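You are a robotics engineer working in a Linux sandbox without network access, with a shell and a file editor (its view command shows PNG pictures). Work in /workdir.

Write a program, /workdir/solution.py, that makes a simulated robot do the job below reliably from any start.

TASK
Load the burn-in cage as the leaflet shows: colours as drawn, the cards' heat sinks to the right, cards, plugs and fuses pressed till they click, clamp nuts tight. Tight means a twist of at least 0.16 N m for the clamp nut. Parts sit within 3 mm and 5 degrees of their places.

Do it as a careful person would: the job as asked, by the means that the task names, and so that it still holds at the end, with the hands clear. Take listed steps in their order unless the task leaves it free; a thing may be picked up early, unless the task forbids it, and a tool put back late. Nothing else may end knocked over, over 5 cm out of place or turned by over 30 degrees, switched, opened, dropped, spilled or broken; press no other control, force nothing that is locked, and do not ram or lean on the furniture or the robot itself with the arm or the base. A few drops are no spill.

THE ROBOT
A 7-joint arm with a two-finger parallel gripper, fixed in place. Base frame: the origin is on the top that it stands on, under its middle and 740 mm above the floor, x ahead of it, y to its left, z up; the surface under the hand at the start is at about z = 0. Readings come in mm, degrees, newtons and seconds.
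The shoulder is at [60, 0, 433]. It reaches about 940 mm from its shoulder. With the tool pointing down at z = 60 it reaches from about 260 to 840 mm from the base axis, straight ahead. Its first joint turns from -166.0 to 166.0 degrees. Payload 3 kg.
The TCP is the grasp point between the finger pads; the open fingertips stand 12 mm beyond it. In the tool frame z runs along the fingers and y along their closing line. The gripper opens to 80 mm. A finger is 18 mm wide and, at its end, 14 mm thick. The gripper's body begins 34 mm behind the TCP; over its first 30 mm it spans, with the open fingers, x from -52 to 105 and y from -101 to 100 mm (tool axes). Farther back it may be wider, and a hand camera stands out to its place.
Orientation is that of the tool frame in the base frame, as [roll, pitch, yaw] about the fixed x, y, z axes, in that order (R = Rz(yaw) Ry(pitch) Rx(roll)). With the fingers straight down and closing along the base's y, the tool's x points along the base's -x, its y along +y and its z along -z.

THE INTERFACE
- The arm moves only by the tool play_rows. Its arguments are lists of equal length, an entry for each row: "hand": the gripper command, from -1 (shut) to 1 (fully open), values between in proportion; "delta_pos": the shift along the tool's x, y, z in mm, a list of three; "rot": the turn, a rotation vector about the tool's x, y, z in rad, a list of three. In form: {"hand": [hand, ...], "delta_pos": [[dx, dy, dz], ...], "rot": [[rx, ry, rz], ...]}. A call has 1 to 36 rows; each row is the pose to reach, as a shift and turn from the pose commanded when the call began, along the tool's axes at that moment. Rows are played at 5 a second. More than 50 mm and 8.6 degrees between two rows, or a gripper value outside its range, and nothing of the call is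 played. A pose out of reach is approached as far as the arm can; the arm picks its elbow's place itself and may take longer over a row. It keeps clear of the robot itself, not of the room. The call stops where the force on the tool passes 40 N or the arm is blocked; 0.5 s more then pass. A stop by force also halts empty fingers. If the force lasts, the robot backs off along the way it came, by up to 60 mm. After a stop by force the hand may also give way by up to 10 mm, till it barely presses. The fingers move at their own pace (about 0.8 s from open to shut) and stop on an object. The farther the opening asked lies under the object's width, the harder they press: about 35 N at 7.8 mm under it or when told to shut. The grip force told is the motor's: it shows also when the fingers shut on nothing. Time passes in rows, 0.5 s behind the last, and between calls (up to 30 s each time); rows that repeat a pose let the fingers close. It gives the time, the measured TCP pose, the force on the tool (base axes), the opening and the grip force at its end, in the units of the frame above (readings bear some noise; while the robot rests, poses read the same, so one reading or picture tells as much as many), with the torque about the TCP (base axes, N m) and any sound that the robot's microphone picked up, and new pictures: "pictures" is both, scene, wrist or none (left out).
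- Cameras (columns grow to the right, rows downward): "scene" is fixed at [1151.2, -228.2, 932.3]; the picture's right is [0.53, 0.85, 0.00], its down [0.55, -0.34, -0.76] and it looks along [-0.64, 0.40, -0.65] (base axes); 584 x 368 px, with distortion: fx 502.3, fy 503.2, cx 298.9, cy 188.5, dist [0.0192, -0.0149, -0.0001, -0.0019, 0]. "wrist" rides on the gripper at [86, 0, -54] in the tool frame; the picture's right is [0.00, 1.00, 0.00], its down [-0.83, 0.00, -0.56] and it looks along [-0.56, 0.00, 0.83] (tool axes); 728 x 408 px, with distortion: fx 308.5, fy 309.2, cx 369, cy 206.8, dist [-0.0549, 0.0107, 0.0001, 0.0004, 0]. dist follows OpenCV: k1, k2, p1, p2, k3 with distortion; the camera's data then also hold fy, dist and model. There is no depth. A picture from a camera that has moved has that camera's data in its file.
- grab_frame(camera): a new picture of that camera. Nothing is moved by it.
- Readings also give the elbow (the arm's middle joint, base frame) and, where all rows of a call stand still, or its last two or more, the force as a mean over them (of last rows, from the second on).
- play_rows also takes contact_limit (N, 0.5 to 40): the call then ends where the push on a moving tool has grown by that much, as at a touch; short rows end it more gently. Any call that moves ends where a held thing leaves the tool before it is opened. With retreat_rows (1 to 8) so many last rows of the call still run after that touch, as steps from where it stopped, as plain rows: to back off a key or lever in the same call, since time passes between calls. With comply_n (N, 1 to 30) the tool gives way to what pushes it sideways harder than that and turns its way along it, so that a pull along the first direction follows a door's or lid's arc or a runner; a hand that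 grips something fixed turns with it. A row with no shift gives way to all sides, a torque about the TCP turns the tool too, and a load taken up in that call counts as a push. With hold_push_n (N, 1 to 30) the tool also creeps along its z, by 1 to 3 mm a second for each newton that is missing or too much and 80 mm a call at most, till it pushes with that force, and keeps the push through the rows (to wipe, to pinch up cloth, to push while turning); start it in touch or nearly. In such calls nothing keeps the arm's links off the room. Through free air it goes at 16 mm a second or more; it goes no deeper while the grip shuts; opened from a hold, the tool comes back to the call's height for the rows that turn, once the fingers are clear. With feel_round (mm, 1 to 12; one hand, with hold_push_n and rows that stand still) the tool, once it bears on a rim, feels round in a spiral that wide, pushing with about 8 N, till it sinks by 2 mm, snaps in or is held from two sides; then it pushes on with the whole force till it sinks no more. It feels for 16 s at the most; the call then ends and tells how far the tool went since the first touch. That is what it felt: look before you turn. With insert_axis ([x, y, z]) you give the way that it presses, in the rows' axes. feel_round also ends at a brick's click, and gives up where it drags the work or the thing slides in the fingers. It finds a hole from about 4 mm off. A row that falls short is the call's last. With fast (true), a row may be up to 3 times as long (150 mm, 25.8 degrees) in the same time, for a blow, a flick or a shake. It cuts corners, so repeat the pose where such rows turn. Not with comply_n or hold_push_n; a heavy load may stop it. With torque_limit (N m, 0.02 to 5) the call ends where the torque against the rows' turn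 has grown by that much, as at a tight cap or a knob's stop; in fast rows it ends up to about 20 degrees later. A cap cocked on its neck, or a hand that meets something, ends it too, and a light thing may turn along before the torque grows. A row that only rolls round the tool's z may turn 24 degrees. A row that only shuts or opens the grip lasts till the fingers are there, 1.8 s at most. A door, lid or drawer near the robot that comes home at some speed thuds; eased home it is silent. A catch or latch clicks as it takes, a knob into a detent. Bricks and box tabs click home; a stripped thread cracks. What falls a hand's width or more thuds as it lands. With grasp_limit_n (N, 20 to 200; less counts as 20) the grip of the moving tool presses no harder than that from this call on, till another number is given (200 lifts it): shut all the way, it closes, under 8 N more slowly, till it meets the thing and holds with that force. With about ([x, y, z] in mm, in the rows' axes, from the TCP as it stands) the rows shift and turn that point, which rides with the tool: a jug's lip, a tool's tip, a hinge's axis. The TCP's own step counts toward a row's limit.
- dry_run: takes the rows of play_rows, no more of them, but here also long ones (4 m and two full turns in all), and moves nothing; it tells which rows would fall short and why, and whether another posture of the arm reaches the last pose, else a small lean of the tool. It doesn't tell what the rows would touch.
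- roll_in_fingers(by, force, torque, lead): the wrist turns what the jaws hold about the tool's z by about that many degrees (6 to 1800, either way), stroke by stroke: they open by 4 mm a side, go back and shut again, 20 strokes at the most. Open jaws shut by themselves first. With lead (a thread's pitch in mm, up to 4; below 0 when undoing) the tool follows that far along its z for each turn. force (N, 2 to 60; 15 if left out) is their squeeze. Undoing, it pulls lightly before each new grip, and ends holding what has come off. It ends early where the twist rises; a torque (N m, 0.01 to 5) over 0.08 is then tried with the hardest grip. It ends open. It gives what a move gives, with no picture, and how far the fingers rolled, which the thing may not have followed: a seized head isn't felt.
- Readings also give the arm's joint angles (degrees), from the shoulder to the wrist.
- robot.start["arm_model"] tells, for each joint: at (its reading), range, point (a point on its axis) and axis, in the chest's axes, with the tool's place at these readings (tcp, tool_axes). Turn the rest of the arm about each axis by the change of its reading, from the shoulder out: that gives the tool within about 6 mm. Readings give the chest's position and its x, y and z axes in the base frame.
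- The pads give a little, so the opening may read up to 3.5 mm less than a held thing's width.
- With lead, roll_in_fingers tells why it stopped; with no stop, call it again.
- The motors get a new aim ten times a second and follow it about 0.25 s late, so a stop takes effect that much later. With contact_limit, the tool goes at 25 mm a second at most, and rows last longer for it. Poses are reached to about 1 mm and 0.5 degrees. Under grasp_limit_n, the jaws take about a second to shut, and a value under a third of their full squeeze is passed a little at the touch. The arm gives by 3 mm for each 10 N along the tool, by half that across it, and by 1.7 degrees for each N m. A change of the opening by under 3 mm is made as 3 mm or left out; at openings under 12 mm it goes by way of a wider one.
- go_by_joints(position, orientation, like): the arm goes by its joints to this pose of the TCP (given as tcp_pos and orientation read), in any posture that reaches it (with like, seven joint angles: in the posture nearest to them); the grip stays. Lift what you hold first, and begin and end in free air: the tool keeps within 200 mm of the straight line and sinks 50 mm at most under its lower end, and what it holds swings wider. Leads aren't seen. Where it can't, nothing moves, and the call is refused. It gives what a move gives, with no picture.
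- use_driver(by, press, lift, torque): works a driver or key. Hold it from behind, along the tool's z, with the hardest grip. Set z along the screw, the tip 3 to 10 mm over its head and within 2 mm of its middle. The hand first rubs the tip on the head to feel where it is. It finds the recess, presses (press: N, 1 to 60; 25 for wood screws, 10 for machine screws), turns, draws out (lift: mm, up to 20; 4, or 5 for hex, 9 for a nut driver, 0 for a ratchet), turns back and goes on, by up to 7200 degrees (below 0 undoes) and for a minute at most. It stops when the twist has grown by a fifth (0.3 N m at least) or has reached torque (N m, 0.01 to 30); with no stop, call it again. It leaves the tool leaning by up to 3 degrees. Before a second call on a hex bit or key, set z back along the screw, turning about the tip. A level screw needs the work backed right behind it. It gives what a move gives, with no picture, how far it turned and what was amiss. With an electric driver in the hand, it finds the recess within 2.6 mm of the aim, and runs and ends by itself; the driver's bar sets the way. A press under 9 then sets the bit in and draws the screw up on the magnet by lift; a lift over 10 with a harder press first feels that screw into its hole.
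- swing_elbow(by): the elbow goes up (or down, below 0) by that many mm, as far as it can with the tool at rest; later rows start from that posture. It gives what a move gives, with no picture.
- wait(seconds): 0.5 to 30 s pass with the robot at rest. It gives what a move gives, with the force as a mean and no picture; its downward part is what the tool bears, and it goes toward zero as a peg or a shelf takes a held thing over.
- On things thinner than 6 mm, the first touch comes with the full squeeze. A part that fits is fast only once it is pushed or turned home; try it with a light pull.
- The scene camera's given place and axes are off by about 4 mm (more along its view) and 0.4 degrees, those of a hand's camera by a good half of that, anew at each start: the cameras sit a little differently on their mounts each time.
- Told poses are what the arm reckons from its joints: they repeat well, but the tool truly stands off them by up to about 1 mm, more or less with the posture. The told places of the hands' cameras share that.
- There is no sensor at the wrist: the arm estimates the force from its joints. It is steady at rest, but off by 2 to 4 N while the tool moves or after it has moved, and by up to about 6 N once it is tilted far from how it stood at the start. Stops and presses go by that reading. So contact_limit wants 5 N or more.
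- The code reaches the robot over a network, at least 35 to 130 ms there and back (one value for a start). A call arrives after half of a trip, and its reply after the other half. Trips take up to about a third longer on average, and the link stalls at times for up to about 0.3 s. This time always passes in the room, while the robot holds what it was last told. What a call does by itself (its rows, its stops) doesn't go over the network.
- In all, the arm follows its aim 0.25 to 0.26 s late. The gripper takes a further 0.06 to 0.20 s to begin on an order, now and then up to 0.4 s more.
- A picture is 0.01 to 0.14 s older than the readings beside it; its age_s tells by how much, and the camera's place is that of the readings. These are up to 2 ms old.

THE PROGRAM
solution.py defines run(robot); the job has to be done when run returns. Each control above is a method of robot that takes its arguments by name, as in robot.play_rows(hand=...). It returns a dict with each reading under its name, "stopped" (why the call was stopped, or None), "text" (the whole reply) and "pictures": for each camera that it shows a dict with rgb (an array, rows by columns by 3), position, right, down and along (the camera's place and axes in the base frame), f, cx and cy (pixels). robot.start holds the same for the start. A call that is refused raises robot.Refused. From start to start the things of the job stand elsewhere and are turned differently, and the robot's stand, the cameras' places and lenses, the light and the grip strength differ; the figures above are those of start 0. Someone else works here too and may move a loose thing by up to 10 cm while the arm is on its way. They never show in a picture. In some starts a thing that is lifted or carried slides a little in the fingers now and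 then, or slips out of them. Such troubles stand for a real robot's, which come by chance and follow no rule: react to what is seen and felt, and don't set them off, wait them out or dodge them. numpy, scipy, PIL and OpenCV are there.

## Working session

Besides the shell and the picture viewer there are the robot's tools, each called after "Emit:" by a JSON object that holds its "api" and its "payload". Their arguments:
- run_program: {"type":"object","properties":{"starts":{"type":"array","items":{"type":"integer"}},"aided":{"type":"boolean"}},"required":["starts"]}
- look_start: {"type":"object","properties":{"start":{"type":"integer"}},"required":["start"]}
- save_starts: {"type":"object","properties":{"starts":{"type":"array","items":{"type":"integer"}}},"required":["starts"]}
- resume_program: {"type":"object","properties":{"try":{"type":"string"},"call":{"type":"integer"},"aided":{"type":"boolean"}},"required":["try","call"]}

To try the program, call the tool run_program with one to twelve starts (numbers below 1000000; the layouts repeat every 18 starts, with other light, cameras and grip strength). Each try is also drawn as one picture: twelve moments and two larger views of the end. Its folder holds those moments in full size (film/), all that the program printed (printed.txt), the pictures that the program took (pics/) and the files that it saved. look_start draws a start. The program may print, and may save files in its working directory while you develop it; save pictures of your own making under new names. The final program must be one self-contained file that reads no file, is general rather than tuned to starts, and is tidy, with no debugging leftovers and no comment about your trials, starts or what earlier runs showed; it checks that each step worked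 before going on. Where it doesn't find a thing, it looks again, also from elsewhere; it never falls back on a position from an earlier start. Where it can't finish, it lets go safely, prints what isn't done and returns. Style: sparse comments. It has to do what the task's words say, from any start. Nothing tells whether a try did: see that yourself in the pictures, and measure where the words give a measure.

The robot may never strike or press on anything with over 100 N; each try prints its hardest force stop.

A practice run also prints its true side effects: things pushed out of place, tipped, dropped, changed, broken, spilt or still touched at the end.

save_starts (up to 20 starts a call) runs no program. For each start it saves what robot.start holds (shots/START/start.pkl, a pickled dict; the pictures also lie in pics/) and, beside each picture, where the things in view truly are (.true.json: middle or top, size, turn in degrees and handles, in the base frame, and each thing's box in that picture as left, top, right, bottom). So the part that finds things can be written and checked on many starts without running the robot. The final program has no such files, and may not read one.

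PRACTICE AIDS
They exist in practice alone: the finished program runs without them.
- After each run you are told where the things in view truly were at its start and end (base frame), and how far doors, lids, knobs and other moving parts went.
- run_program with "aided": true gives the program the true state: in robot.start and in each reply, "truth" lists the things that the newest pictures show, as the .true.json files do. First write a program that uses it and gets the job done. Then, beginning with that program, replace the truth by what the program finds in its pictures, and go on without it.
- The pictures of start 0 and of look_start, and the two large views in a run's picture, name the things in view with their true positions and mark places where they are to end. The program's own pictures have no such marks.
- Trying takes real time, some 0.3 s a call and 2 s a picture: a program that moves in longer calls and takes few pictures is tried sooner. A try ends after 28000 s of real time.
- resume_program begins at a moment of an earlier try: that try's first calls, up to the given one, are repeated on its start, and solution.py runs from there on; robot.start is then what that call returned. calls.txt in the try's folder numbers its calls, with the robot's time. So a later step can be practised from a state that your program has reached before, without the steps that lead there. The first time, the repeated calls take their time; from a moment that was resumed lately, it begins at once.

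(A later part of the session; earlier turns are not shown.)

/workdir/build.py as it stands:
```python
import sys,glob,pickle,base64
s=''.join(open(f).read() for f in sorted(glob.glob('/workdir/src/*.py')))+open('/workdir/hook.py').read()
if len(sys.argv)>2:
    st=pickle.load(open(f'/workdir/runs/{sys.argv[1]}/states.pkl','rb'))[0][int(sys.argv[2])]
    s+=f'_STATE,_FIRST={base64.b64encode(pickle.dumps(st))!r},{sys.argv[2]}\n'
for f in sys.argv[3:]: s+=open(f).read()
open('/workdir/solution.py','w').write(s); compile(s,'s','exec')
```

```bash
cd /workdir && cat src/d_kit.py src/f_find.py
```

```text
# ---------------------------------------------------------------- the kit

SLOTS = 32.0 * (np.arange(6) - 2.5)
MAT, BOARD_EDGE = (-390.0, 390.0, -110.0, 190.0), (-123.0, 123.0, -93.0, 93.0)
MAT_Z, BOARD_Z, SOCKET_Z, PIN_Z, STUD_Z = 8.0, 32.4, 41.3, 53.0, 131.0
CARD_Y, PLUG_Y, FUSE_Y, GUIDE_YS = 37.0, -40.0, -75.0, (-5.0, 79.0)
FUSE_XS, POST_XS = (-45.3, 45.3), (-108.0, 108.0)

BOARD = Shape().add(rectangle(0, 0, 123, 93), MAT_Z, 31).add(rectangle(0, 0, 120, 90), 30, BOARD_Z, "green")
for _x in SLOTS:
    BOARD.add(rectangle(_x, PLUG_Y, 10.4, 14.4), BOARD_Z, SOCKET_Z, "dark", "dark")
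    BOARD.add(rectangle(_x, CARD_Y, 4.5, 26.9), BOARD_Z, SOCKET_Z, "dark", "dark")
for _x in POST_XS:
    BOARD.add(circle(_x, CARD_Y, 6.5, 6), BOARD_Z, STUD_Z)

GROUND_BOXES = np.array([box((-1500, -1500, -100), (1500, 1500, 0)), box((MAT[0], MAT[2], -1), (MAT[1], MAT[3], MAT_Z))])
CAGE_BOXES = np.array(
    [box((-124, -94, 0), (124, 94, BOARD_Z)), box((-91, -55, 0), (91, -25, SOCKET_Z)), box((-85, 10, 0), (85, 64, SOCKET_Z))]
    + [box((x + 11.5 * s, FUSE_Y - 8, 0), (x + 22 * s, FUSE_Y + 8, SOCKET_Z)) for x in FUSE_XS for s in (1, -1)]
    + [box((x - 7, CARD_Y - 7, 0), (x + 7, CARD_Y + 7, 114)) for x in POST_XS]
    + [box((x - 3, CARD_Y - 3, 0), (x + 3, CARD_Y + 3, STUD_Z)) for x in POST_XS]
    + [box((x - 3, y - 3, 0), (x + 3, y + 3, PIN_Z)) for x in (-104, 104) for y in GUIDE_YS])

# The robot's plate and the pole on it, and its foot and column, in the base frame.
STAND_BOXES = np.array([box((-208, -128, 60), (153, 223, 101)), box((-198, 120, 100), (-110, 210, 125)),
                        box((-186, 133, 100), (-122, 197, 1100)), box((-125, -125, 0), (125, 125, 60))])
TRUNK_BOXES = np.array([box((-100, -100, 100), (135, 100, 240)), box((-10, -75, 240), (130, 75, 490))])


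def inside(points, window):
    """How far points lie inside a window (x0, x1, y0, y1)."""
    x, y = points[..., 0], points[..., 1]
    return np.minimum(np.minimum(x - window[0], window[1] - x), np.minimum(y - window[2], window[3] - y))


def ground(points, blur=0.1):
    return MAT_Z * ramp(inside(points, MAT), -blur, blur) + (BOARD_Z - MAT_Z) * ramp(inside(points, BOARD_EDGE), -blur, blur)


def leaflet_boxes(sheet, half_width=215.0, front=3.0):
    """The leaflet on its stand; the sheet's frame has x along its foot and y up its face."""
    return np.array([box((-half_width, 0, -150), (half_width, 302, front), sheet)])


def holder_boxes(part):
    """The pins that a guide is kept on, or the posts and the rail that hold a card in the rack."""
    holders = {"guide": [((x - 3, -3, -25), (x + 3, 3, -4)) for x in (-104, 104)],
               "card": [((-6, 36 * s, -42), (6, 47 * s, -4)) for s in (1, -1)] + [((-4, -36, -42), (4, 36, -28))]}
    return [box(low, high, part.pose) for low, high in holders.get(part.kind.name, [])]


def rest(height, axis=X, angle=0):
    """A part's pose over the point of the ground under its middle."""
    return shift(z=height) @ turn(axis, angle)


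class Grip:
    """A way to hold a part: the tool's pose in the part's frame and the width between the pads.

    final: fit to set the part in. settled: what the grip becomes if the closing pads turn the part.
    """

    def __init__(self, pose, width, cost, final):
        self.pose, self.width, self.cost, self.final, self.settled = pose, width, cost, final, self


def pinch(tips, closing, along, width, cost, final):
    """The two grips with the fingertips at a point; they differ in the side that the camera is on."""
    poses = [shift(*tips - 12 * along) for _ in range(2)]
    for pose, side in zip(poses, (1, -1)):
        pose[:3, :3] = np.c_[np.cross(side * closing, along), side * closing, along]
    return [Grip(pose, width, cost, final) for pose in poses]


def grips(point, closing, width, down, leans, depth, cost=0.0, final=True):
    """Grips whose pads cover a point, with the fingertips that much deeper along down."""
    both = [pinch(np.add(point, down * depth), closing, apply(turn(closing, lean), down), width, cost, final) for lean in leans]
    return [pair[side] for side in (0, 1) for pair in both]


def both_ways(*angles):
    return [0] + [sign * angle for angle in angles for sign in (1, -1)]


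class Kind:
    """A sort of part, told in its own frame, which has the kit's axes when the part is seated.

    rests: how it is kept. lays: how it may be set down to be gripped anew. holds: the places
    (point, closing line, width, depth) by which it is taken when it lies askew. same: turns
    that change nothing. flips: turns that only the marks (tint, least value, points) tell. clear: its height
    over the seat when it is just clear of the cage. proud: that height when it is set in but not
    yet pressed or screwed home. releases: the heights at which it may be let go.
    """

    def __init__(self, name, shape, boxes, rests, grips, holds, lays=None, same=(), flips=(), marks=None,
                 clear=0.0, proud=0.0, releases=(0,), colour=None):
        self.name, self.shape, self.colour, self.label = name, shape, colour, f"{colour} {name}" if colour else name
        self.boxes = np.array([box(low, high) for low, high in boxes])
        self.rests, self.lays, self.grips, self.holds = rests, lays or rests, grips, holds
        self.same, self.flips, self.marks = [np.eye(4), *same], [np.eye(4), *flips], marks
        self.clear, self.proud, self.releases = clear, proud, releases
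        self.clicks = name in ("card", "plug", "fuse")
        self.entered = proud + min(2.0 if self.clicks else 4.5, (clear - proud) / 3)

    def span(self, direction):
        return float(np.ptp(self.shape.corners @ direction))


class Part:
    def __init__(self, kind, pose, score=1.0, views=()):
        self.kind, self.pose, self.score, self.views = kind, pose, score, list(views)
        self.home = self.seated = False

    @property
    def askew(self):
        return levelled(self.kind, self.pose) is None

    @property
    def upright(self):
        return self.pose[2, 2] > 0.99 and not self.askew

    @property
    def top(self):
        return self.blocker[1][:, 2].max()

    @property
    def blocker(self):
        return self.kind.shape, apply(self.pose, self.kind.shape.corners)

    @property
    def boxes(self):
        return carry(self.pose, self.kind.boxes)


def guide_kind():
    shape = Shape().add(rectangle(0, 0, 112, 6), -25, 25, ("any", "light"), ("any", "white"))
    for x in (-104, 104):
        shape.add(circle(x, 0, 3), 24, 25, "hole", solid=False)
    for x in SLOTS:
        shape.add(rectangle(x, 3.6, 3.5, 2.4), 24, 25, "hole", solid=False)
    ways = grips((0, 0, 19), Y, 12, -Z, both_ways(10, 20), 8) + grips((0, 0, 20), Y, 12, -Z, both_ways(10, 20), 4.5, 1)
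    ways += grips((0, 0, 19), Y, 12, -Z, (30, -30), 7, 4)
    for side in (Y, -Y):
        ways += grips((0, 0, 0), Z, 50, side, (30, -30, 36, -36), 0.5, 4, False)
    body = (-112, -6, -25), (112, 6, 25)
    ways = [grip for grip in ways if clearance(carry(grip.pose, HAND_BOXES), box(*body)[None]) > 7]
    holds = [((x, 0, 19), Y, 12, 6) for x in both_ways(25, 50)] + [((x, y, 0), Z, 50, 1.5) for x in both_ways(40) for y in both_ways(3.5)]
    marks = [(x + dx, y, 25.2) for x in SLOTS for dx in (-2, 2) for y in (2.5, 4.5)]
    marks += [(x + dx, 6.2, z) for x in SLOTS for dx, z in ((0, -10), (0, 10), (-2.2, 24), (2.2, 24))]
    flat, on_end = [rest(6, X, angle) for angle in (90, -90)], [rest(112, Y, angle) for angle in (90, -90)]
    return Kind("guide", shape, [body], [rest(25), flat[0]], ways, holds, [rest(25), *flat, *on_end],
                flips=[turn(axis, 180) for axis in (X, Y, Z)], marks=("light", 0.15, marks), clear=21)


def card_kind(colour):
    shape = Shape().add(rectangle(0, 0, 6, 20), 24, 40, colour, colour, rounding=1.5)
    shape.add(rectangle(0, 0, 0.8, 40), -32, 30, None, "any").add(rectangle(0, 0, 0.8, 24), -40, -32)
    shape.add(rectangle(4.4, -8, 3.6, 12), -18, 10, "metal", "metal", "metal", solid=False)
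    boxes = [((-6, -20, 24), (6, 20, 40)), ((-1, -40, -32), (1, 40, 30)), ((-1, -24, -40), (1, 24, -32)), ((0, -22, -22), (9, 28, 12))]
    ways = grips((0, 0, 33), X, 12, -Z, both_ways(12), 6) + grips((0, 0, 36), Y, 40, -Z, both_ways(12, 22, 32, 42), 4.5, 3)
    ways += grips((0, 0, 36), Y, 40, -Z, (47, -47, 52, -52), 4, 3)
    for y in (0, -9, 9):
        ways += grips((0, y, 35), X, 12, -Z, both_ways(12, 22), 4, 0.5 + abs(y) / 9)
    holds = [((0, y, 33), X, 12, 4) for y in (0, -14, 14)] + [((0, 0, z), Y, 40, depth) for z in (35, 40) for depth in (2, 4)]
    holds += [((0, y, z), X, 1.6, 5) for y in (-35, 36) for z in (-25, -8, 8, 25)] + [((0, y, -34), X, 1.6, 5) for y in (-20, 0, 20)]
    holds += [((x, y, 32), Z, 16, 1.2) for x in (-3.5, 3.5) for y in (0, -11, 11)]
    marks = "metal", 6, [(x, y, 10.2) for y in np.linspace(-19, 0, 8) for x in (5.5, 7.5)]
    return Kind("card", shape, boxes, [rest(42)], ways, holds, [rest(4, Y, -85.4), rest(9.5, Y, 94)],
                flips=[turn(Z, 180)], marks=marks, clear=40, proud=5.5, releases=(0, 12, 22), colour=colour)


def plug_kind(colour):
    shape = Shape().add(rectangle(0, 0, 8, 12), 5, 15, colour, colour, rounding=0.3)
    shape.add(rectangle(0, 0, 8, 12), -15, 5, None, "white", "white", rounding=0.3)
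    ways = grips((0, 0, 11), X, 16, -Z, [0, 8, 14, 20, 26], 3.5) + grips((0, 0, 9), Y, 24, -Z, both_ways(18), 5, 0, False)
    ways += grips((2, 0, 0), Y, 24, -X, both_ways(20), 5, 0, False) + grips((2, 0, 0), Z, 30, -X, both_ways(20), 5, 0, False)
    ways += grips((6, 0, 0), Y, 24, -X, [0], 4, 2, False) + grips((6, 0, 0), Z, 30, -X, [0], 4, 2, False)
    ways += grips((3, 0, 8), Y, 24, -X, [-27, -33, -40, -46, -52], 4.5, 0, False)
    ways += grips((0, 6, 8), X, 16, -Y, [0, 20, 33, 45, 52], 5, 0, False) + grips((0, 6, 0), Z, 30, -Y, [0], 5, 0, False)
    ways += grips((0, 0, -9), Y, 24, Z, [0, 30, 42, 52], 5, 0, False)
    holds = [((0, 0, z), axis, width, 3) for z in (0, -10, 10) for axis, width in ((X, 16), (Y, 24))] + [((0, 0, 0), Z, 30, 3)]
    return Kind("plug", shape, [((-8, -12, -15), (8, 12, 15))], [rest(15), rest(8, Y, 90), rest(12, X, 90)], ways, holds,
                same=[turn(Z, 180)], clear=7, proud=1.5, colour=colour)


def fuse_kind():
    shape = Shape().add(circle(0, 0, 4.9), -12, 12, None, "cream", pose=turn(Y, 90))
    for end in (turn(Y, 90), turn(Y, -90)):
        shape.add(circle(0, 0, 5.15), 12, 18.4, "any", "any", pose=end).add(circle(0, 0, 4.3), 18, 19, "other", solid=False, pose=end)
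    ways = grips((0, 0, 0), X, 38, -Z, [0], 1.5) + grips((0, 0, 0), Y, 10, -Z, [0], 2.6, 1)
    for x in (0, -8, 8, -14, 14):
        ways += grips((x, 0, 0), Y, 10, -Z, [0], 3.2, abs(x) / 8, False)[:1]
    same = [turn(X, roll) @ turn(Z, yaw) for roll in both_ways(12, 18, 23) for yaw in (0, 180)]
    holds = [((x, 0, 0), Y, 10, 2.5) for x in both_ways(3, 6, 10, 14)]
    return Kind("fuse", shape, [((-19, -5.1, -5.1), (19, 5.1, 5.1))], [rest(5.15)], ways, holds,
                same=same[1:], clear=6.4, proud=3.4, releases=(3.4,))


def bar_kind():
    shape = Shape().add(rectangle(0, 0, 120, 9), -4, 4, "steel", rounding=0.6)
    for x in POST_XS:
        shape.add(circle(x, 0, 3.5), 3, 4, "hole", solid=False)
    ways = []
    for x in (0, -25, 25, -50, 50):
        ways += grips((x, 0, 0.5), Y, 18, -Z, both_ways(8) if x else [0], 3.3, abs(x) / 12)
    holds = [((x, 0, 0), Y, 18, 2.5) for x in both_ways(25, 50)]
    return Kind("bar", shape, [((-120, -9, -4), (120, 9, 4))], [rest(12), rest(4)], ways, holds, [rest(4)], [turn(Z, 180)], clear=16)


def nut_kind():
    shape = Shape().add(circle(0, 0, 12), -3, 7, "dark", "dark", "dark").add(circle(0, 0, 2.9), 6, 7, "hole", solid=False)
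    shape.add(circle(0, 0, 6.5), -7, -3, None, "yellow", "yellow")
    flat = apply(turn(Z, 15), X)
    ways = grips((0, 0, 3), flat, 23.2, -Z, [0], 4.5)[:1] + grips((0, 0, 3), flat, 23.2, -Z, [15, 30, 45, 90, 135, 180], 4, 0, False)
    holds = [((0, 0, 2), apply(turn(Z, angle), flat), 23.2, 4) for angle in range(0, 180, 30)]
    marks = "yellow", 20, [(x, y, -7.2) for x, y in circle(0, 0, 4.7)]
    return Kind("nut", shape, [((-11, -11, -3), (11, 11, 7)), ((-6, -6, -7), (6, 6, -3))], [rest(7), rest(12, X, 90)], ways, holds,
                same=[turn(Z, a) for a in range(30, 360, 30)], flips=[shift(z=4) @ turn(X, 180)], marks=marks, clear=8, proud=4.6)


GUIDE, FUSE, BAR, NUT = guide_kind(), fuse_kind(), bar_kind(), nut_kind()
CARDS, PLUGS = {c: card_kind(c) for c in COLOURS}, {c: plug_kind(c) for c in COLOURS}


def seats(card_colours, plug_colours):
    """The leaflet's steps in their order: a kind of part and its place."""
    steps = [(GUIDE, shift(0, y, 57.4) @ turn(Z, yaw)) for y, yaw in zip(GUIDE_YS, (0, 180))]
    steps += [(CARDS[c], shift(x, CARD_Y, 74)) for c, x in zip(card_colours, SLOTS)]
    steps += [(PLUGS[c], shift(x, PLUG_Y, 50.4)) for c, x in zip(plug_colours, SLOTS)]
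    steps += [(FUSE, shift(x, FUSE_Y, 41)) for x in FUSE_XS]
    return steps + [(BAR, shift(0, CARD_Y, 119))] + [(NUT, shift(x, CARD_Y, 130)) for x in POST_XS]


# ---------------------------------------------------------------- finding the board and the leaflet

def level_grid(window, step, z):
    xs, ys = np.meshgrid(np.arange(window[0], window[1], step), np.arange(window[2], window[3], step))
    return np.stack([xs, ys, np.full(xs.shape, float(z))], -1)


def vote(views, points, tints):
    """For each tint, how well the views agree that these points have it, from -1 to 1."""
    sums, count = {tint: 0 for tint in tints}, np.zeros(points.shape[:-1], np.float32)
    for view in views:
        uv = view.project(points)
        depth = (points - view.pose[:3, 3]) @ view.pose[:3, 2]
        weight = (view.shows(uv) * (depth > 20) * ramp(-unit(points - view.pose[:3, 3])[..., 2], 0.3, 0.9) ** 2).astype(np.float32)
        count += weight
        for tint in tints:
            sums[tint] = sums[tint] + weight * (2 * sample(view.photo.mask(tint), uv) - 1)
    return {tint: sums[tint] / (count + 0.02) for tint in tints}


def find_board(views, centre, span, step):
    """The board's rough pose, from the dark green of the board on the light green of the mat."""
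    window = (centre[0] - span, centre[0] + span, centre[1] - span, centre[1] + span)
    layers = []
    for z, tint, (x0, x1, y0, y1) in ((MAT_Z, "mat", MAT), (BOARD_Z, "green", (-120, 120, -90, 90))):
        seen = vote(views, level_grid(window, step, z), [tint])[tint]
        layers.append((seen, np.array([(x0, y0), (x1, y0), (x1, y1), (x0, y1)])))
    half, best = int(480 / step), (-np.inf, None)
    for yaw in np.arange(0, 360, 3.0):
        score = 0
        for seen, corners in layers:
            stencil = np.zeros((2 * half + 1, 2 * half + 1), np.float32)
            for border, value in ((30, -1), (0, 1)):
                outline = (corners + border * np.sign(corners)) @ turn(Z, yaw)[:2, :2].T / step + half
                cv2.fillConvexPoly(stencil, np.round(outline * 16).astype(np.int32), value, shift=4)
            score = score + cv2.filter2D(seen, -1, stencil / np.abs(stencil).sum(), borderType=cv2.BORDER_CONSTANT)
        _, top, _, (i, j) = cv2.minMaxLoc(score)
        if top > best[0]:
            best = top, shift(window[0] + i * step, window[2] + j * step) @ turn(Z, yaw)
    return best


def fit_board(views, spread, reaches, blockers=(), start=np.eye(4)):
    """The board's pose, the error of the camera's mount if spread has six numbers for that too, and the share seen."""
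    def poses(x):
        return start @ nudge(x), nudge(x[6:]) if len(x) > 6 else np.eye(4)

    def state(x):
        origin, error = poses(x)
        return apply(origin, BOARD.corners), [v.pose @ error for v in views]

    x, share = fit(BOARD, views, state, spread, reaches, blockers)
    return *poses(x), share


def locate_kit(arm):
    """Moves the working frame onto the board and calibrates the hand's camera on it."""
    def reframe(origin, views):
        origin = shift(*origin[:2, 3]) @ turn(Z, heading(origin[:, 0]))
        arm.move_frame(origin)
        for view in views:
            view.pose = inverse(origin) @ view.pose
            view.tool = None if view.tool is None else inverse(origin) @ view.tool

    arm.fixtures, arm.gain, views = {"unknown": np.array([box((-2000, -2000, -100), (2000, 2000, 240))])}, 1.0, []
    for bearing in (None, 0, 45, -45, 90, -90):
        if bearing is not None:
            view = arm.look_at(apply(arm.base @ turn(Z, bearing), 480 * X), 470, leans=(-15, 0))
            views += [view] if view else []
        picture = arm.robot.grab_frame(camera="scene")["pictures"]["scene"]
        scene = View(picture, arm.base @ View.told_pose(picture))
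        score, origin = find_board(views + [scene], apply(arm.base, 200 * X), 1000, 6.0)
        if score < 0.4:
            continue
        reframe(origin, views + [scene])
        view = arm.look_at(BOARD_Z * Z, 380, leans=(-15, 0, -30))
        if view:
            views.append(view)
            starts = [find_board(some, (0, 0), 500, 4.0)[1] for some in ([view], views + [scene])]
            fits = [fit_board([view], (10, 10, 3, 0.01, 0.01, 3), (12, 12, 9, 6, 4, 3, 2), start=start) for start in starts]
            origin, _, share = max(fits, key=lambda found: found[2])
            if share > 0.68:
                break
    else:
        raise Trouble("the cage's board was not found")
    views = views[-1:]
    reframe(origin, views)
    arm.fixtures = {"cage": CAGE_BOXES, "unknown": np.array([box((-520, -260, 0), (520, 240, 120))]),
                    "leaflet": leaflet_boxes(shift(0, 200) @ turn(X, 60), 310, 15)}
    first = heading(-views[0].tool[:, 0])
    for offset, distance, leans in ((90, 250, (-30, -15)), (180, 290, (0, -15)), (270, 250, (-30, -15)), (0, 270, (10, 0))):
        view = arm.look_at(BOARD_Z * Z, distance, first + offset + np.array([0, -25, 25]), leans)
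        views += [view] if view else []
    origin, error, share = fit_board(views, (5, 5, 0.01, 0.01, 0.01, 2, 4, 4, 4, 1, 1, 1), (12, 9, 7, 5, 4, 3, 2, 2))
    note("calibrated", round(share, 2), len(views), error[:3, 3], rotation_of(error))
    if share < 0.6 or len(views) < 3:
        raise Trouble("the hand's camera could not be calibrated")
    arm.mount = arm.mount @ error
    for view in views:
        view.pose = view.pose @ error
    reframe(origin, views)
    balance_colours(arm, views)
    return views


def balance_colours(arm, views):
    """Takes out the light's strength and cast, with the mat as the reference."""
    points = level_grid(MAT, 6, MAT_Z).reshape(-1, 3)
    points = points[inside(points, BOARD_EDGE) < -15]
    colours = []
    for view in views:
        uv = view.project(points)
        on_mat = view.shows(uv) & (sample(view.photo.mask("mat") - view.photo.mask("green"), uv) > 0.3)
        colours.append(sample(view.photo.rgb(), uv)[on_mat])
    arm.gain = np.array([96, 115, 101]) / np.median(np.vstack(colours), 0)
    for view in views:
        view.photo = Photo(view.photo.pixels, arm.gain)


DRAWING_AT = np.array([102, 48.5, 0])
DRAWING = Shape().add(rectangle(*DRAWING_AT[:2], 46, 34.8), -1, 0, "hole", solid=False)


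def sheet_pose(x, y, yaw):
    """The leaflet's frame from the place of its drawing, the one headed 'from above'."""
    return shift(x, y, 42) @ turn(Z, yaw) @ turn(X, 60) @ shift(*-DRAWING_AT)


def find_leaflet(views):
    """The leaflet's pose, or None."""
    green = [(x, y) for x in np.linspace(-41, 41, 7) for y in (-31.5, -7.5)] + [(x, y) for x in (-39, 39) for y in (-20, 3, 23)]
    paper = [(x, y) for x in np.linspace(-42, 42, 5) for y in (-39, 39)] + [(x, y) for x in (-50, 50) for y in (-30, -10, 10, 30)]
    probes = DRAWING_AT + np.array([(x, y, 0) for x, y in green + paper])
    weights = np.r_[np.ones(len(green)) / len(green), -np.ones(len(paper)) / len(paper)] / 2
    places, best = level_grid((-320, 340, 215, 330), 4, 0).reshape(-1, 1, 3), (0.45, None)
    for yaw in (-12, -6, 0, 6, 12):
        scores = vote(views, places + apply(sheet_pose(0, 0, yaw), probes), ["mat"])["mat"] @ weights
        if scores.max() > best[0]:
            best = scores.max(), np.r_[places[np.argmax(scores), 0, :2], yaw]
    if best[1] is None:
        return None
    x, share = fit(DRAWING, views, lambda x: (apply(sheet_pose(*best[1] + x), DRAWING.corners), [v.pose for v in views]),
                   (4, 4, 4), (10, 8, 6, 4, 3, 2), [(BOARD, BOARD.corners)])
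    return sheet_pose(*best[1] + x) if share > 0.3 else None


def read_colours(view, sheet):
    """The cards' and the plugs' colours from left to right, or None if one of them is unclear."""
    def placed(x):
        return sheet @ shift(*DRAWING_AT) @ nudge(x) @ shift(*-DRAWING_AT)

    x, share = fit(DRAWING, [view], lambda x: (apply(placed(x), DRAWING.corners), [view.pose]), (4, 4, 4, 3, 3, 3), (12, 9, 6, 4, 3, 2))
    rows = []
    for heights in ((55.5, 56.5, 57.5, 66, 67, 68), (30.5, 32, 33.5, 35, 36.5)):
        spots = [[(DRAWING_AT[0] + slot * 11.8 / 32 + dx, y, 0) for y in heights for dx in (-2, -1, 0, 1, 2)] for slot in SLOTS]
        uv = view.project(apply(placed(x), spots))
        red, green, blue = np.moveaxis(sample(view.photo.rgb(), uv), -1, 0)
        marks = np.array([red - green, np.minimum(red, green) - blue, blue - (red + green) / 2]) / (red + green + blue + 20)
        marks = np.percentile(marks, 75, axis=-1)
        _, second, first = np.sort(marks, 0)
        if share < 0.5 or not view.shows(uv).all() or first.min() < 0.04 or np.any(first < 1.4 * second):
            return None
        rows.append([COLOURS[k] for k in np.argmax(marks, 0)])
    return rows
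```

```bash
cd /workdir && cat src/a_geometry.py src/b_vision.py src/c_body.py
```

```text
"""Loads the burn-in cage as its leaflet shows: guides, cards, plugs, fuses, bar, nuts.

Lengths are in mm, angles in degrees. Poses are 4 x 4 matrices. The kit frame lies on the
table under the middle of the cage's board: x to the right, y toward the leaflet, z up.
"""
import collections
import contextlib
import copy
import functools
import itertools

import cv2
import numpy as np
from scipy.ndimage import gaussian_filter, maximum_filter
from scipy.spatial.transform import Rotation

X, Y, Z = np.eye(3)


# ---------------------------------------------------------------- poses

def shift(x=0.0, y=0.0, z=0.0):
    T = np.eye(4)
    T[:3, 3] = x, y, z
    return T


def twist(vector):
    """A turn given as a rotation vector in degrees."""
    T = np.eye(4)
    T[:3, :3] = cv2.Rodrigues(np.radians(np.asarray(vector, float)))[0]
    return T


def turn(axis, degrees):
    return twist(axis * degrees)


def nudge(six):
    return shift(*six[:3]) @ twist(six[3:6])


def inverse(T):
    out = np.eye(4)
    out[:3, :3] = T[:3, :3].T
    out[:3, 3] = -T[:3, :3].T @ T[:3, 3]
    return out


def apply(T, points):
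    return np.asarray(points, float) @ T[:3, :3].T + T[:3, 3]


def rotation_of(T):
    return np.degrees(Rotation.from_matrix(T[:3, :3]).as_rotvec())


def heading(vector):
    return float(np.degrees(np.arctan2(vector[1], vector[0])))


def wrap(angle, period=360.0):
    return (angle + period / 2) % period - period / 2


def unit(v):
    return v / (np.linalg.norm(v, axis=-1, keepdims=True) + 1e-12)


def norm(v):
    return float(np.linalg.norm(v))


def gap(A, B):
    """Distance and angle between two poses."""
    return norm(A[:3, 3] - B[:3, 3]), norm(rotation_of(inverse(A) @ B))


def blend(A, B, t):
    T = A @ twist(rotation_of(inverse(A) @ B) * t)
    T[:3, 3] = A[:3, 3] + (B[:3, 3] - A[:3, 3]) * t
    return T


def tool_pose(reading):
    T = shift(*reading["tcp_pos"])
    T[:3, :3] = Rotation.from_euler("xyz", reading["orientation"], degrees=True).as_matrix()
    return T


def up(height, pose):
    return shift(z=height) @ pose


def backed(height, tool):
    """The tool drawn back on the steepest way that runs along its pads."""
    return shift(*unit(Z - tool[:3, 1] * tool[2, 1]) * height) @ tool


def hand_down(point, yaw, lean=0.0):
    """Fingers down, the camera looking toward yaw; a lean above 0 lowers the camera's side."""
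    return shift(*point) @ turn(Z, yaw) @ turn(Y, 180.0 - lean)


# ---------------------------------------------------------------- pictures and model fitting

COLOURS, UNTINTED, FAINT = ("red", "yellow", "blue"), ("any", "other"), ("white", "cream", "steel")
CONTRASTS = {
    "dark": (0.6, -1.0, 0.0), "green": (-0.9, 1.0, 0.0), "hole": (-0.2, -0.2, -0.2), "light": (0.4, 0.0, 0.3),
    "red": (0.8, -0.9, 0.0), "yellow": (0.45, 0.35, -0.9), "blue": (-0.45, -0.45, 0.9),
    "cream": (1.1, -0.2, -0.8), "white": (1.1, -0.2, -0.8), "metal": (1.0, -1.1, 0.4), "steel": (0.4, 0.0, 0.3),
}


class Photo:
    """A picture's pixels and the layers made from them; only the latest layers are kept."""

    def __init__(self, pixels, gain):
        self.pixels, self.gain = pixels, np.float32(gain)

    @functools.lru_cache(8)
    def rgb(self):
        return self.pixels.astype(np.float32) * self.gain

    @functools.lru_cache(32)
    def map(self, tint):
        """A grey picture in which things of this tint stand out bright."""
        grey = np.ascontiguousarray(self.rgb() @ np.array(CONTRASTS[tint], np.float32))
        return cv2.GaussianBlur(grey, (0, 0), 1.0) if tint in ("cream", "white") else grey

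    @functools.lru_cache(12)
    def purity(self, colour):
        """A colour's contrast as a share of the brightness, which shading leaves alone."""
        return cv2.GaussianBlur(self.map(colour) / (sum(cv2.split(self.rgb())) + 20), (0, 0), 0.8)

    @functools.lru_cache(40)
    def mask(self, tint):
        """How surely each pixel has this tint, from 0 to 1."""
        tint = {"white": "cream", "steel": "light"}.get(tint, tint)
        red, green, blue = cv2.split(cv2.GaussianBlur(self.rgb(), (0, 0), 0.8))
        total = red + green + blue + 20
        verdure = (green - (red + blue) / 2) / (green + 8)
        if tint in ("light", "dark"):
            small = np.clip(cv2.resize(total, None, fx=0.25, fy=0.25, interpolation=cv2.INTER_AREA) / 3, 0, 255)
            around = 3.0 * cv2.resize(cv2.medianBlur(small.astype(np.uint8), 31), total.shape[::-1])
        masks = {
            "red": lambda: ramp((red - green) / total, 0.2, 0.3),
            "yellow": lambda: ramp((green - blue) / total, 0.12, 0.2) * ramp((red - green) / total, 0, 0.03),
            "blue": lambda: ramp((blue - red) / total, 0.14, 0.24),
            "cream": lambda: ramp((red - blue) / total, 0, 0.02) * ramp((red - blue) / total, 0.2, 0.12) * ramp(total, 130, 220),
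            "light": lambda: ramp(total / around, 1.0, 1.2) * ramp(verdure, 0.1, 0.05),
            "dark": lambda: ramp(total / around, 0.9, 0.65) * ramp(verdure, 0.12, 0.07),
            "green": lambda: ramp(verdure, 0.25, 0.4),
            "mat": lambda: ramp(verdure, 0.04, 0.13)}
        return masks[tint]().astype(np.float32)


class View:
    """A photo with its camera's pose in the frame that the caller works in."""

    def __init__(self, picture, pose, tool=None, opening=80.0, gain=1.0):
        self.photo = Photo(picture["rgb"], gain)
        self.pose, self.tool, self.opening = pose, tool, opening
        self.focal = np.array([picture["f"], picture.get("fy", picture["f"])], float)
        self.centre = np.array([picture["cx"], picture["cy"]], float)
        self.dist = np.array(picture.get("dist", np.zeros(5)), float)
        self.size = np.array(picture["rgb"].shape[1::-1])
        self.free = np.ones(picture["rgb"].shape[:2], np.uint8)
        if tool is not None:
            self.hide_fingers()

    @staticmethod
    def told_pose(picture):
        u, _, v = np.linalg.svd(np.array([picture[k] for k in ("right", "down", "along")], float).T)
        T = shift(*picture["position"])
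        T[:3, :3] = u @ v
        return T

    def hide_fingers(self):
        half = self.opening / 2
        pad = [(x, half + y, z) for x in (-10, 10) for y in (-1, 15.5) for z in (-8, 13)]
        shank = [(x, half + y, z) for x in (-12, 12) for y, z in ((8, -7), (16, -7), (12, -35), (28, -22), (28, -35))]
        for part, side in itertools.product((pad, shank), (1, -1)):
            uv = self.project(apply(self.tool, np.array(part) * (1, side, 1)))
            cv2.fillConvexPoly(self.free, cv2.convexHull(np.round(uv).astype(np.int32)), 0)

    def hide_box(self, B):
        pixels = np.stack(np.meshgrid(*(np.arange(1.5, n, 4) for n in self.size)), -1)
        rays, eye = self.rays(pixels) @ B[:3, :3] + 1e-9, (self.pose[:3, 3] - B[:3, 3]) @ B[:3, :3]
        near, far = (-np.sign(rays) * B[3, :3] - eye) / rays, (np.sign(rays) * B[3, :3] - eye) / rays
        missed = (near.max(1).clip(0) > far.min(1)).reshape(pixels.shape[:2]).astype(np.uint8)
        self.free &= cv2.resize(cv2.erode(missed, None), tuple(map(int, self.size)), interpolation=cv2.INTER_NEAREST)

    def without(self, groups):
        """A copy in which the hull of each group of points is hidden."""
        other = copy.copy(self)
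        other.free = self.free.copy()
        for points in groups:
            if ((points - self.pose[:3, 3]) @ self.pose[:3, 2]).min() > 20:
                cv2.fillConvexPoly(other.free, cv2.convexHull(np.round(self.project(points)).astype(np.int32)), 0)
        other.free = cv2.erode(other.free, np.ones((5, 5), np.uint8))
        return other

    def project(self, points, pose=None):
        pose = self.pose if pose is None else pose
        q = (np.asarray(points, float) - pose[:3, 3]) @ pose[:3, :3]
        x, y = (np.clip(q[..., k] / np.maximum(q[..., 2], 1.0), -2.5, 2.5) for k in (0, 1))
        k1, k2, p1, p2, k3 = self.dist
        r2 = x * x + y * y
        g = 1 + r2 * (k1 + r2 * (k2 + r2 * k3))
        u = x * g + 2 * p1 * x * y + p2 * (r2 + 2 * x * x)
        v = y * g + p1 * (r2 + 2 * y * y) + 2 * p2 * x * y
        return np.stack([u, v], -1) * self.focal + self.centre

    def rays(self, uv):
        K = np.array([[self.focal[0], 0, self.centre[0]], [0, self.focal[1], self.centre[1]], [0, 0, 1]])
        flat = cv2.undistortPoints(np.asarray(uv, float).reshape(-1, 1, 2), K, self.dist).reshape(-1, 2)
        return np.c_[flat, np.ones(len(flat))] @ self.pose[:3, :3].T

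    def shows(self, uv, margin=3):
        inside = np.all((uv >= margin) & (uv <= self.size - 1 - margin), -1)
        ij = np.clip(np.round(uv), 0, self.size - 1).astype(int)
        return inside & (self.free[ij[..., 1], ij[..., 0]] > 0)


def ramp(values, zero, one):
    return np.clip((values - zero) / (one - zero), 0, 1)


def sample(image, uv):
    uv = np.asarray(uv, np.float32)
    grid = uv.reshape(-1, uv.shape[-2], 2)
    out = cv2.remap(image, grid, None, cv2.INTER_LINEAR, borderMode=cv2.BORDER_REPLICATE)
    return out.reshape(uv.shape[:-1] + image.shape[2:])


def rectangle(x, y, half_x, half_y):
    return [(x - half_x, y - half_y), (x + half_x, y - half_y), (x + half_x, y + half_y), (x - half_x, y + half_y)]


def circle(x, y, radius, sides=12):
    return [(x + radius * np.cos(a), y + radius * np.sin(a)) for a in np.arange(sides) * 2 * np.pi / sides]


class Shape:
    """Convex prisms whose faces name the contrast that they show in, or two: in the shade and facing up."""

    def __init__(self):
        self.corners = np.zeros((0, 3))
        self.faces, self.tints, self.edges, self.solids, self.roundings = [], [], [], [], []

    def add(self, outline, z0, z1, top=None, sides=None, bottom=None, solid=True, pose=np.eye(4), rounding=0.0):
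        n, c, f = len(outline), len(self.corners), len(self.faces)
        points = [(x, y, z) for z in (z0, z1) for x, y in outline]
        self.corners = np.vstack([self.corners, apply(pose, points)])
        for i in range(n):
            j = (i + 1) % n
            self.faces.append((c + i, c + j, c + n + j))
            self.edges += [(c + i, c + j, f + i, f + n + 1), (c + n + i, c + n + j, f + i, f + n),
                           (c + j, c + n + j, f + i, f + j)]
        self.faces += [(c + n, c + n + 1, c + n + 2), (c + 2, c + 1, c)]
        self.tints += [sides] * n + [top, bottom]
        self.roundings += [rounding] * (n + 2)
        if solid:
            self.solids.append(slice(f, f + n + 2))
        return self

    def without(self, tint):
        other = copy.copy(self)
        other.tints = [None if name == tint else name for name in self.tints]
        return other

    def tints_when(self, normals):
        return [tint[int(normal[2] > 0.4)] if isinstance(tint, tuple) else tint for tint, normal in zip(self.tints, normals)]

    def planes(self, corners):
        a, b, c = corners[np.array(self.faces).T]
        normals = unit(np.cross(b - a, c - a))
        return normals, np.sum(normals * a, 1)

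    def hides(self, corners, points, eye):
        normals, offsets = self.planes(corners)
        hidden = np.zeros(len(points), bool)
        for part in self.solids:
            depth = offsets[part] - 0.15 - points @ normals[part].T
            rate = (eye - points) @ normals[part].T
            t = depth / np.where(np.abs(rate) < 1e-9, 1e-9, rate)
            enter = np.where(rate < 0, t, 0).max(1).clip(0)
            hidden |= enter < np.where(rate >= 0, t, 1).min(1).clip(None, 1)
        return hidden

    def outline(self, corners, view, eye_pose, spacing):
        """Points on the borders of the tinted faces that face the camera."""
        eye = eye_pose[:3, 3]
        normals, offsets = self.planes(corners)
        facing, tints = normals @ eye - offsets > 0, self.tints_when(normals)
        pixels = view.project(corners, eye_pose)
        found = []
        for i, j, f, g in self.edges:
            for a, b in ((f, g), (g, f)):
                if facing[a] and tints[a] and not (facing[b] and tints[b] == tints[a]):
                    count = int(np.clip(norm(pixels[i] - pixels[j]) / spacing, 1, 60))
                    out = unit(normals[b] - normals[a] * (normals[a] @ normals[b]))
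                    inset = 0 * out
                    if self.roundings[a] and not facing[b]:
                        both = normals[a] + normals[b]
                        side = unit(np.cross(corners[j] - corners[i], corners[i] - eye))
                        inset = self.roundings[a] * (side * np.sign(side @ both) - both)
                    found += [(i, j, t, out, inset, tints[a]) for t in (np.arange(count) + 1) / (count + 1)]
        return [np.array(column) for column in zip(*found)]


class Edges:
    """The model's border points in one view, matched with the picture's edges."""

    def __init__(self, shape, corners, view, eye_pose, reach, blockers=(), spacing=4.0):
        self.view, self.expected, self.count = view, 0, 0
        found = shape.outline(corners, view, eye_pose, spacing)
        if not found:
            return
        self.i, self.j, self.t, out, self.inset, tint = found
        points = self.points(corners)
        uv = view.project(points, eye_pose)
        along = unit(view.project(points + 0.3 * unit(corners[self.j] - corners[self.i]), eye_pose) - uv)
        normal = along[:, ::-1] * (1, -1)
        normal *= np.sign(np.sum(normal * (view.project(points + 0.3 * out, eye_pose) - uv), 1))[:, None]
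        seen = view.shows(uv + 2 * normal) & view.shows(uv - 2 * normal)
        for other, its_corners in [(shape, corners), *blockers]:
            seen &= ~other.hides(its_corners, points - self.inset, eye_pose[:3, 3])
        steps = np.arange(-reach - 1.5, reach + 1.6, 0.5)
        lines = uv[:, None] + steps[:, None] * normal[:, None]
        fall = np.zeros((len(uv), len(steps) - 4), np.float32)
        possible = np.ones(fall.shape, bool)
        for name in set(tint):
            mine, plain = tint == name, name in UNTINTED or name in FAINT and reach <= 3
            image = view.photo.rgb() if plain else view.photo.map(name)
            profile = sum(sample(image, lines[mine] + s * along[mine, None]) for s in (-1, 0, 1)) / 3
            change = profile[:, :-4] - profile[:, 4:]
            fall[mine] = np.linalg.norm(change, axis=-1) / 2.5 if plain else change
            if name in COLOURS:
                within, beyond = (sample(view.photo.purity(name), lines[mine, 2:-2] + s * normal[mine, None]) for s in (-2.5, 2.5))
                possible[mine] = (within > 0.06) & (beyond < 0.75 * within)
        seen &= ~np.isin(tint, UNTINTED) | (reach <= 4)
        steps, rows = steps[2:-2], np.arange(len(uv))
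        peaks = (fall[:, 1:-1] >= fall[:, :-2]) & (fall[:, 1:-1] > fall[:, 2:]) & possible[:, 1:-1]
        best = np.argmax(peaks * fall[:, 1:-1] / (1 + (steps[1:-1] / reach) ** 2), 1) + 1
        a, b, c = (fall[rows, best + k] for k in (-1, 0, 1))
        offset = steps[best] + 0.25 * np.clip((a - c) / np.minimum(a - 2 * b + c, -1e-6), -1, 1)
        keep = seen & peaks[rows, best - 1] & (b > 4)
        worth = np.where(np.isin(tint, COLOURS), 1.0, 0.5)
        self.expected, self.count, self.worth = worth[seen].sum(), int(keep.sum()), worth[keep]
        self.i, self.j, self.t, self.inset, self.normal = (a[keep] for a in (self.i, self.j, self.t, self.inset, normal))
        self.target = (uv + offset[:, None] * normal)[keep]
        self.weight = np.clip(b[keep] / 18, 0, 1)

    def points(self, corners):
        return corners[self.i] + self.t[:, None] * (corners[self.j] - corners[self.i]) + self.inset

    def misses(self, corners, eye_pose):
        return np.sum((self.view.project(self.points(corners), eye_pose) - self.target) * self.normal, 1)


def fit(shape, views, state, spread, reaches, blockers=()):
    """Fits numbers x, which are about 0 within spread, to the views' edges.

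    state(x) gives the shape's corners and the views' camera poses. Returns x and the share of
    the model's visible border that lies on an edge.
    """
    spread = np.asarray(spread, float)
    x, share = np.zeros(len(spread)), 0.0
    for reach in reaches:
        corners, eyes = state(x)
        matches = [Edges(shape, corners, v, eye, reach, blockers) for v, eye in zip(views, eyes)]
        if sum(m.count for m in matches) < 8:
            return x, 0.0

        def misses(x):
            corners, eyes = state(x)
            return np.concatenate([m.misses(corners, eye) for m, eye in zip(matches, eyes) if m.count])

        strength = np.concatenate([m.weight for m in matches if m.count])
        r = misses(x)
        J = np.stack([(misses(x + 0.01 * e) - r) / 0.01 for e in np.eye(len(x))], 1)
        step = np.zeros(len(x))
        for scale in np.geomspace(reach, max(0.15 * reach, 0.5), 5):
            w = strength / (1 + ((r + J @ step) / scale) ** 2) ** 2 / max(1.0, scale)
            step = -np.linalg.solve((J.T * w) @ J + np.diag(spread ** -2), (J.T * w) @ r + x / spread ** 2)
        x = x + step
        worth = np.concatenate([m.worth for m in matches if m.count])
        share = float(worth[np.abs(r + J @ step) < 1.0].sum() / sum(m.expected for m in matches))
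    return x, share


# ---------------------------------------------------------------- the arm's kinematics and room

LINKS = [(0, 0, 0), (0, 0, -90), (0, 316, 90), (82.5, 0, 90), (-82.5, 384, -90), (0, 0, 90), (88, 0, 90)]
TOOL = shift(z=207.0) @ turn(Z, 135.0)
READ_SIGN = np.array([1, 1, 1, -1, 1, -1, 1])
READ_ZERO = np.array([0, 0, 0, 0, 0, 180, 45])
LEVERS = np.array([9.0, 9.0, 7.0, 7.0, 4.0, 4.0, 2.0])  # about how many mm the hand moves for a degree
LINK_BOXES = [(1, (-55, -194, -55), (55, 55, 115)), (2, (-55, -55, -121), (130, 105, 55)),
              (3, (-130, -55, -55), (55, 120, 105)), (4, (-55, -55, -265), (55, 75, -130)),
              (4, (-50, 30, -150), (50, 128, 52)), (5, (-48, -51, -44), (132, 80, 56))]


def link_frames(joints):
    """The frames of the seven joints and of the tool, from the shoulder, for joint readings."""
    T, frames = np.eye(4), []
    for (a, d, alpha), q in zip(LINKS, np.radians(READ_ZERO + READ_SIGN * np.asarray(joints))):
        c, s, ca, sa = np.cos(q), np.sin(q), np.cos(np.radians(alpha)), np.sin(np.radians(alpha))
        T = T @ np.array([[c, -s, 0, a], [s * ca, c * ca, -sa, -sa * d], [s * sa, c * sa, ca, ca * d], [0, 0, 0, 1]])
        frames.append(T)
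    return frames + [T @ TOOL]


def postures(tool, limits, step=1.0):
    """Joint readings that reach a tool pose given from the shoulder, swept over the last joint."""
    last = tool @ inverse(TOOL)
    q7 = np.radians(READ_ZERO[6] + np.arange(limits[6, 0], limits[6, 1], step))
    x6 = np.outer(np.cos(q7), last[:3, 0]) - np.outer(np.sin(q7), last[:3, 1])
    y6 = np.tile(-last[:3, 2], (len(q7), 1))
    z6 = np.cross(x6, y6)
    wrist = last[:3, 3] - 88 * x6
    upper, fore, span = np.hypot(316, 82.5), np.hypot(384, 82.5), np.linalg.norm(wrist, axis=1)
    found = []
    with np.errstate(invalid="ignore"):
        bend = np.arccos((upper ** 2 + fore ** 2 - span ** 2) / (2 * upper * fore))
        q4 = np.arctan2(316, 82.5) + np.arctan2(384, 82.5) + bend - 2 * np.pi
        slant = np.arccos((fore ** 2 + span ** 2 - upper ** 2) / (2 * fore * span)) + np.arctan2(82.5, 384)
        wx, wy = np.sum(wrist * x6, 1), np.sum(wrist * y6, 1)
        for side in (1, -1):
            q6 = np.arctan2(wx, wy) + side * np.arccos(span * np.cos(slant) / np.hypot(wx, wy))
            z5 = np.sin(q6)[:, None] * x6 + np.cos(q6)[:, None] * y6
            x5 = np.cos(q6)[:, None] * x6 - np.sin(q6)[:, None] * y6
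            x4 = unit(z5 * np.sum(wrist * z5, 1)[:, None] - wrist)
            z4 = np.cross(x4, z5)
            q5 = np.arctan2(-np.sum(x5 * z4, 1), np.sum(x5 * x4, 1))
            z3 = np.sin(q4)[:, None] * x4 + np.cos(q4)[:, None] * z5
            x3 = np.cos(q4)[:, None] * x4 - np.sin(q4)[:, None] * z5
            for flip in (1, -1):
                q1, q2 = np.arctan2(flip * z3[:, 1], flip * z3[:, 0]), flip * np.arccos(z3[:, 2])
                z2 = np.c_[-np.sin(q1), np.cos(q1), 0 * q1]
                q3 = np.arctan2(np.sum(x3 * z2, 1), np.sum(x3 * np.cross(z2, z3), 1))
                found.append(np.degrees(np.c_[q1, q2, q3, q4, q5, q6, q7]))
        joints = (np.vstack(found) - READ_ZERO) * READ_SIGN
        joints[:, 5] = wrap(joints[:, 5])
        return joints[np.all((joints >= limits[:, 0]) & (joints <= limits[:, 1]), 1)]


def box(low, high, pose=np.eye(4)):
    """A box as its pose with the half sizes in the last row."""
    low, high = np.array(low, float), np.array(high, float)
    B = pose @ shift(*(low + high) / 2)
    B[3, :3] = np.abs(high - low) / 2
    return B


def corners_of(B):
    return apply(B, np.array(list(itertools.product((-1, 1), repeat=3))) * B[3, :3])


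def carry(T, boxes):
    boxes = np.array(boxes, float).reshape(-1, 4, 4)
    out = boxes.copy()
    out[:, :3] = T[:3, :3] @ boxes[:, :3]
    out[:, :3, 3] += T[:3, 3]
    return out


def clearance(first, second, each=False):
    """The least distance between two sets of boxes by separating axes, in all or to each of the second."""
    if not len(first) or not len(second):
        return 999.0
    A, B = first[:, None], second[None]
    R = np.swapaxes(A[..., :3, :3], -1, -2) @ B[..., :3, :3]
    t = np.einsum("...ji,...j->...i", A[..., :3, :3], B[..., :3, 3] - A[..., :3, 3])
    a, b = np.broadcast_arrays(A[..., 3, :3], B[..., 3, :3])
    S = np.abs(R)
    along_a = np.abs(t) - a - np.einsum("...ij,...j->...i", S, b)
    along_b = np.abs(np.einsum("...ij,...i->...j", R, t)) - b - np.einsum("...ij,...i->...j", S, a)
    apart = np.maximum(along_a.max(-1), along_b.max(-1))
    near = apart < 40
    if near.any():
        R, S, t, a, b = R[near], S[near], t[near], a[near], b[near]
        p, q = [1, 2, 0], [2, 0, 1]
        across = (np.abs(t[:, q, None] * R[:, p] - t[:, p, None] * R[:, q])
                  - a[:, p, None] * S[:, q] - a[:, q, None] * S[:, p]
                  - b[:, None, p] * S[:, :, q] - b[:, None, q] * S[:, :, p])
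        across = np.where(S < 0.999, across / np.sqrt(np.maximum(1 - R * R, 1e-4)), -999)
        apart[near] = np.maximum(apart[near], across.max((1, 2)))
    return apart.min(0) if each else float(apart.min())


def finger_boxes(opening):
    h = opening / 2
    parts = [((-9, h, -7), (9, h + 14, 10)), ((-7, h, 10), (7, h + 14, 12)),
             ((-10, h + 8, -15), (10, h + 21, -7)), ((-11, h + 12, -35), (11, h + 27, -15))]
    return np.array([box(np.multiply(low, (1, s, 1)), np.multiply(high, (1, s, 1))) for low, high in parts for s in (1, -1)])


HAND_BOXES = np.array([
    box((-19, -101, -44), (19, 101, -34)), box((-23, -103, -70), (23, 103, -44)), box((-29, -103, -118), (29, 103, -70)),
    box((-53, -17, -84), (-23, 17, -45)), box((-14, -14, -14), (14, 14, 14), shift(95, 0, -67) @ turn(Y, -34)),
    box((25, -7, -103), (85, 7, -70)), box((-46, -96, -165), (46, 96, -115))])


def arm_boxes(frames):
    return np.array([box(low, high, frames[k]) for k, low, high in LINK_BOXES])
```

```bash
cd /workdir && ls runs | tr '\n' ' '; echo; python3 build.py && python3 lint.py | grep -v "^unused [a-z0-9_]* in"; df -h /workdir | tail -1; free -m; cat nt.sh tr.sh
```

```text
002_start2 003_start0 004_start1 005_start0 006_start1 007_start0 007_start1 007_start11 007_start14 007_start2 007_start9 008_start1 009_start18 009_start19 009_start20 009_start27 009_start29 009_start32 010_start36 010_start38 010_start39 010_start45 010_start47 010_start50 011_start54 011_start56 011_start57 011_start63 011_start65 011_start68 012_start54 012_start56 012_start57 012_start63 012_start65 012_start68 013_start54 013_start56 013_start57 013_start63 013_start65 013_start68 014_start72 014_start73 014_start74 014_start81 014_start83 014_start86 015_start101 015_start104 015_start90 015_start91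 015_start92 015_start99 016_start109 016_start110 016_start112 016_start117 016_start119 016_start122 017_start126 017_start127 017_start128 017_start135 017_start137 017_start140 018_start144 018_start145 018_start146 018_start153 019_start162 019_start163 019_start164 019_start171 019_start173 019_start176 
undefined self in top
unused globals ['card_kind', 'PIN_Z', 'plug_kind']
unused attrs []
/dev/vda        252G  8.0G   74G  10% /
               total        used        free      shared  buff/cache   available
Mem:            3984         371        3139          13         714        3613
Swap:              0           0           0
#!/bin/bash
# nt.sh run from to [pattern]: notes with call numbers
awk -v a=$2 -v b=$3 '/^[0-9]/{n=$1} n>=a && n<=b && /^#/{print n, $0}' runs/$1/trace.txt | grep -E "${4:-.}" | sed "s/  */ /g; s/\[ /[/g; s/ # / /" | cut -c1-${W:-150}
#!/bin/bash
# tr.sh run from to
awk -v a=$2 -v b=$3 '/^[0-9]/{n=$1} n>=a && n<=b' runs/$1/trace.txt | sed "s/  */ /g; s/the force on the tool changed.*/touch/; s/{'pictures': 'wrist'}/pic/; s/'contact_limit'/cl/; s/ q \[[^]]*\]/${4:+&}/" | cut -c1-${W:-210}
```

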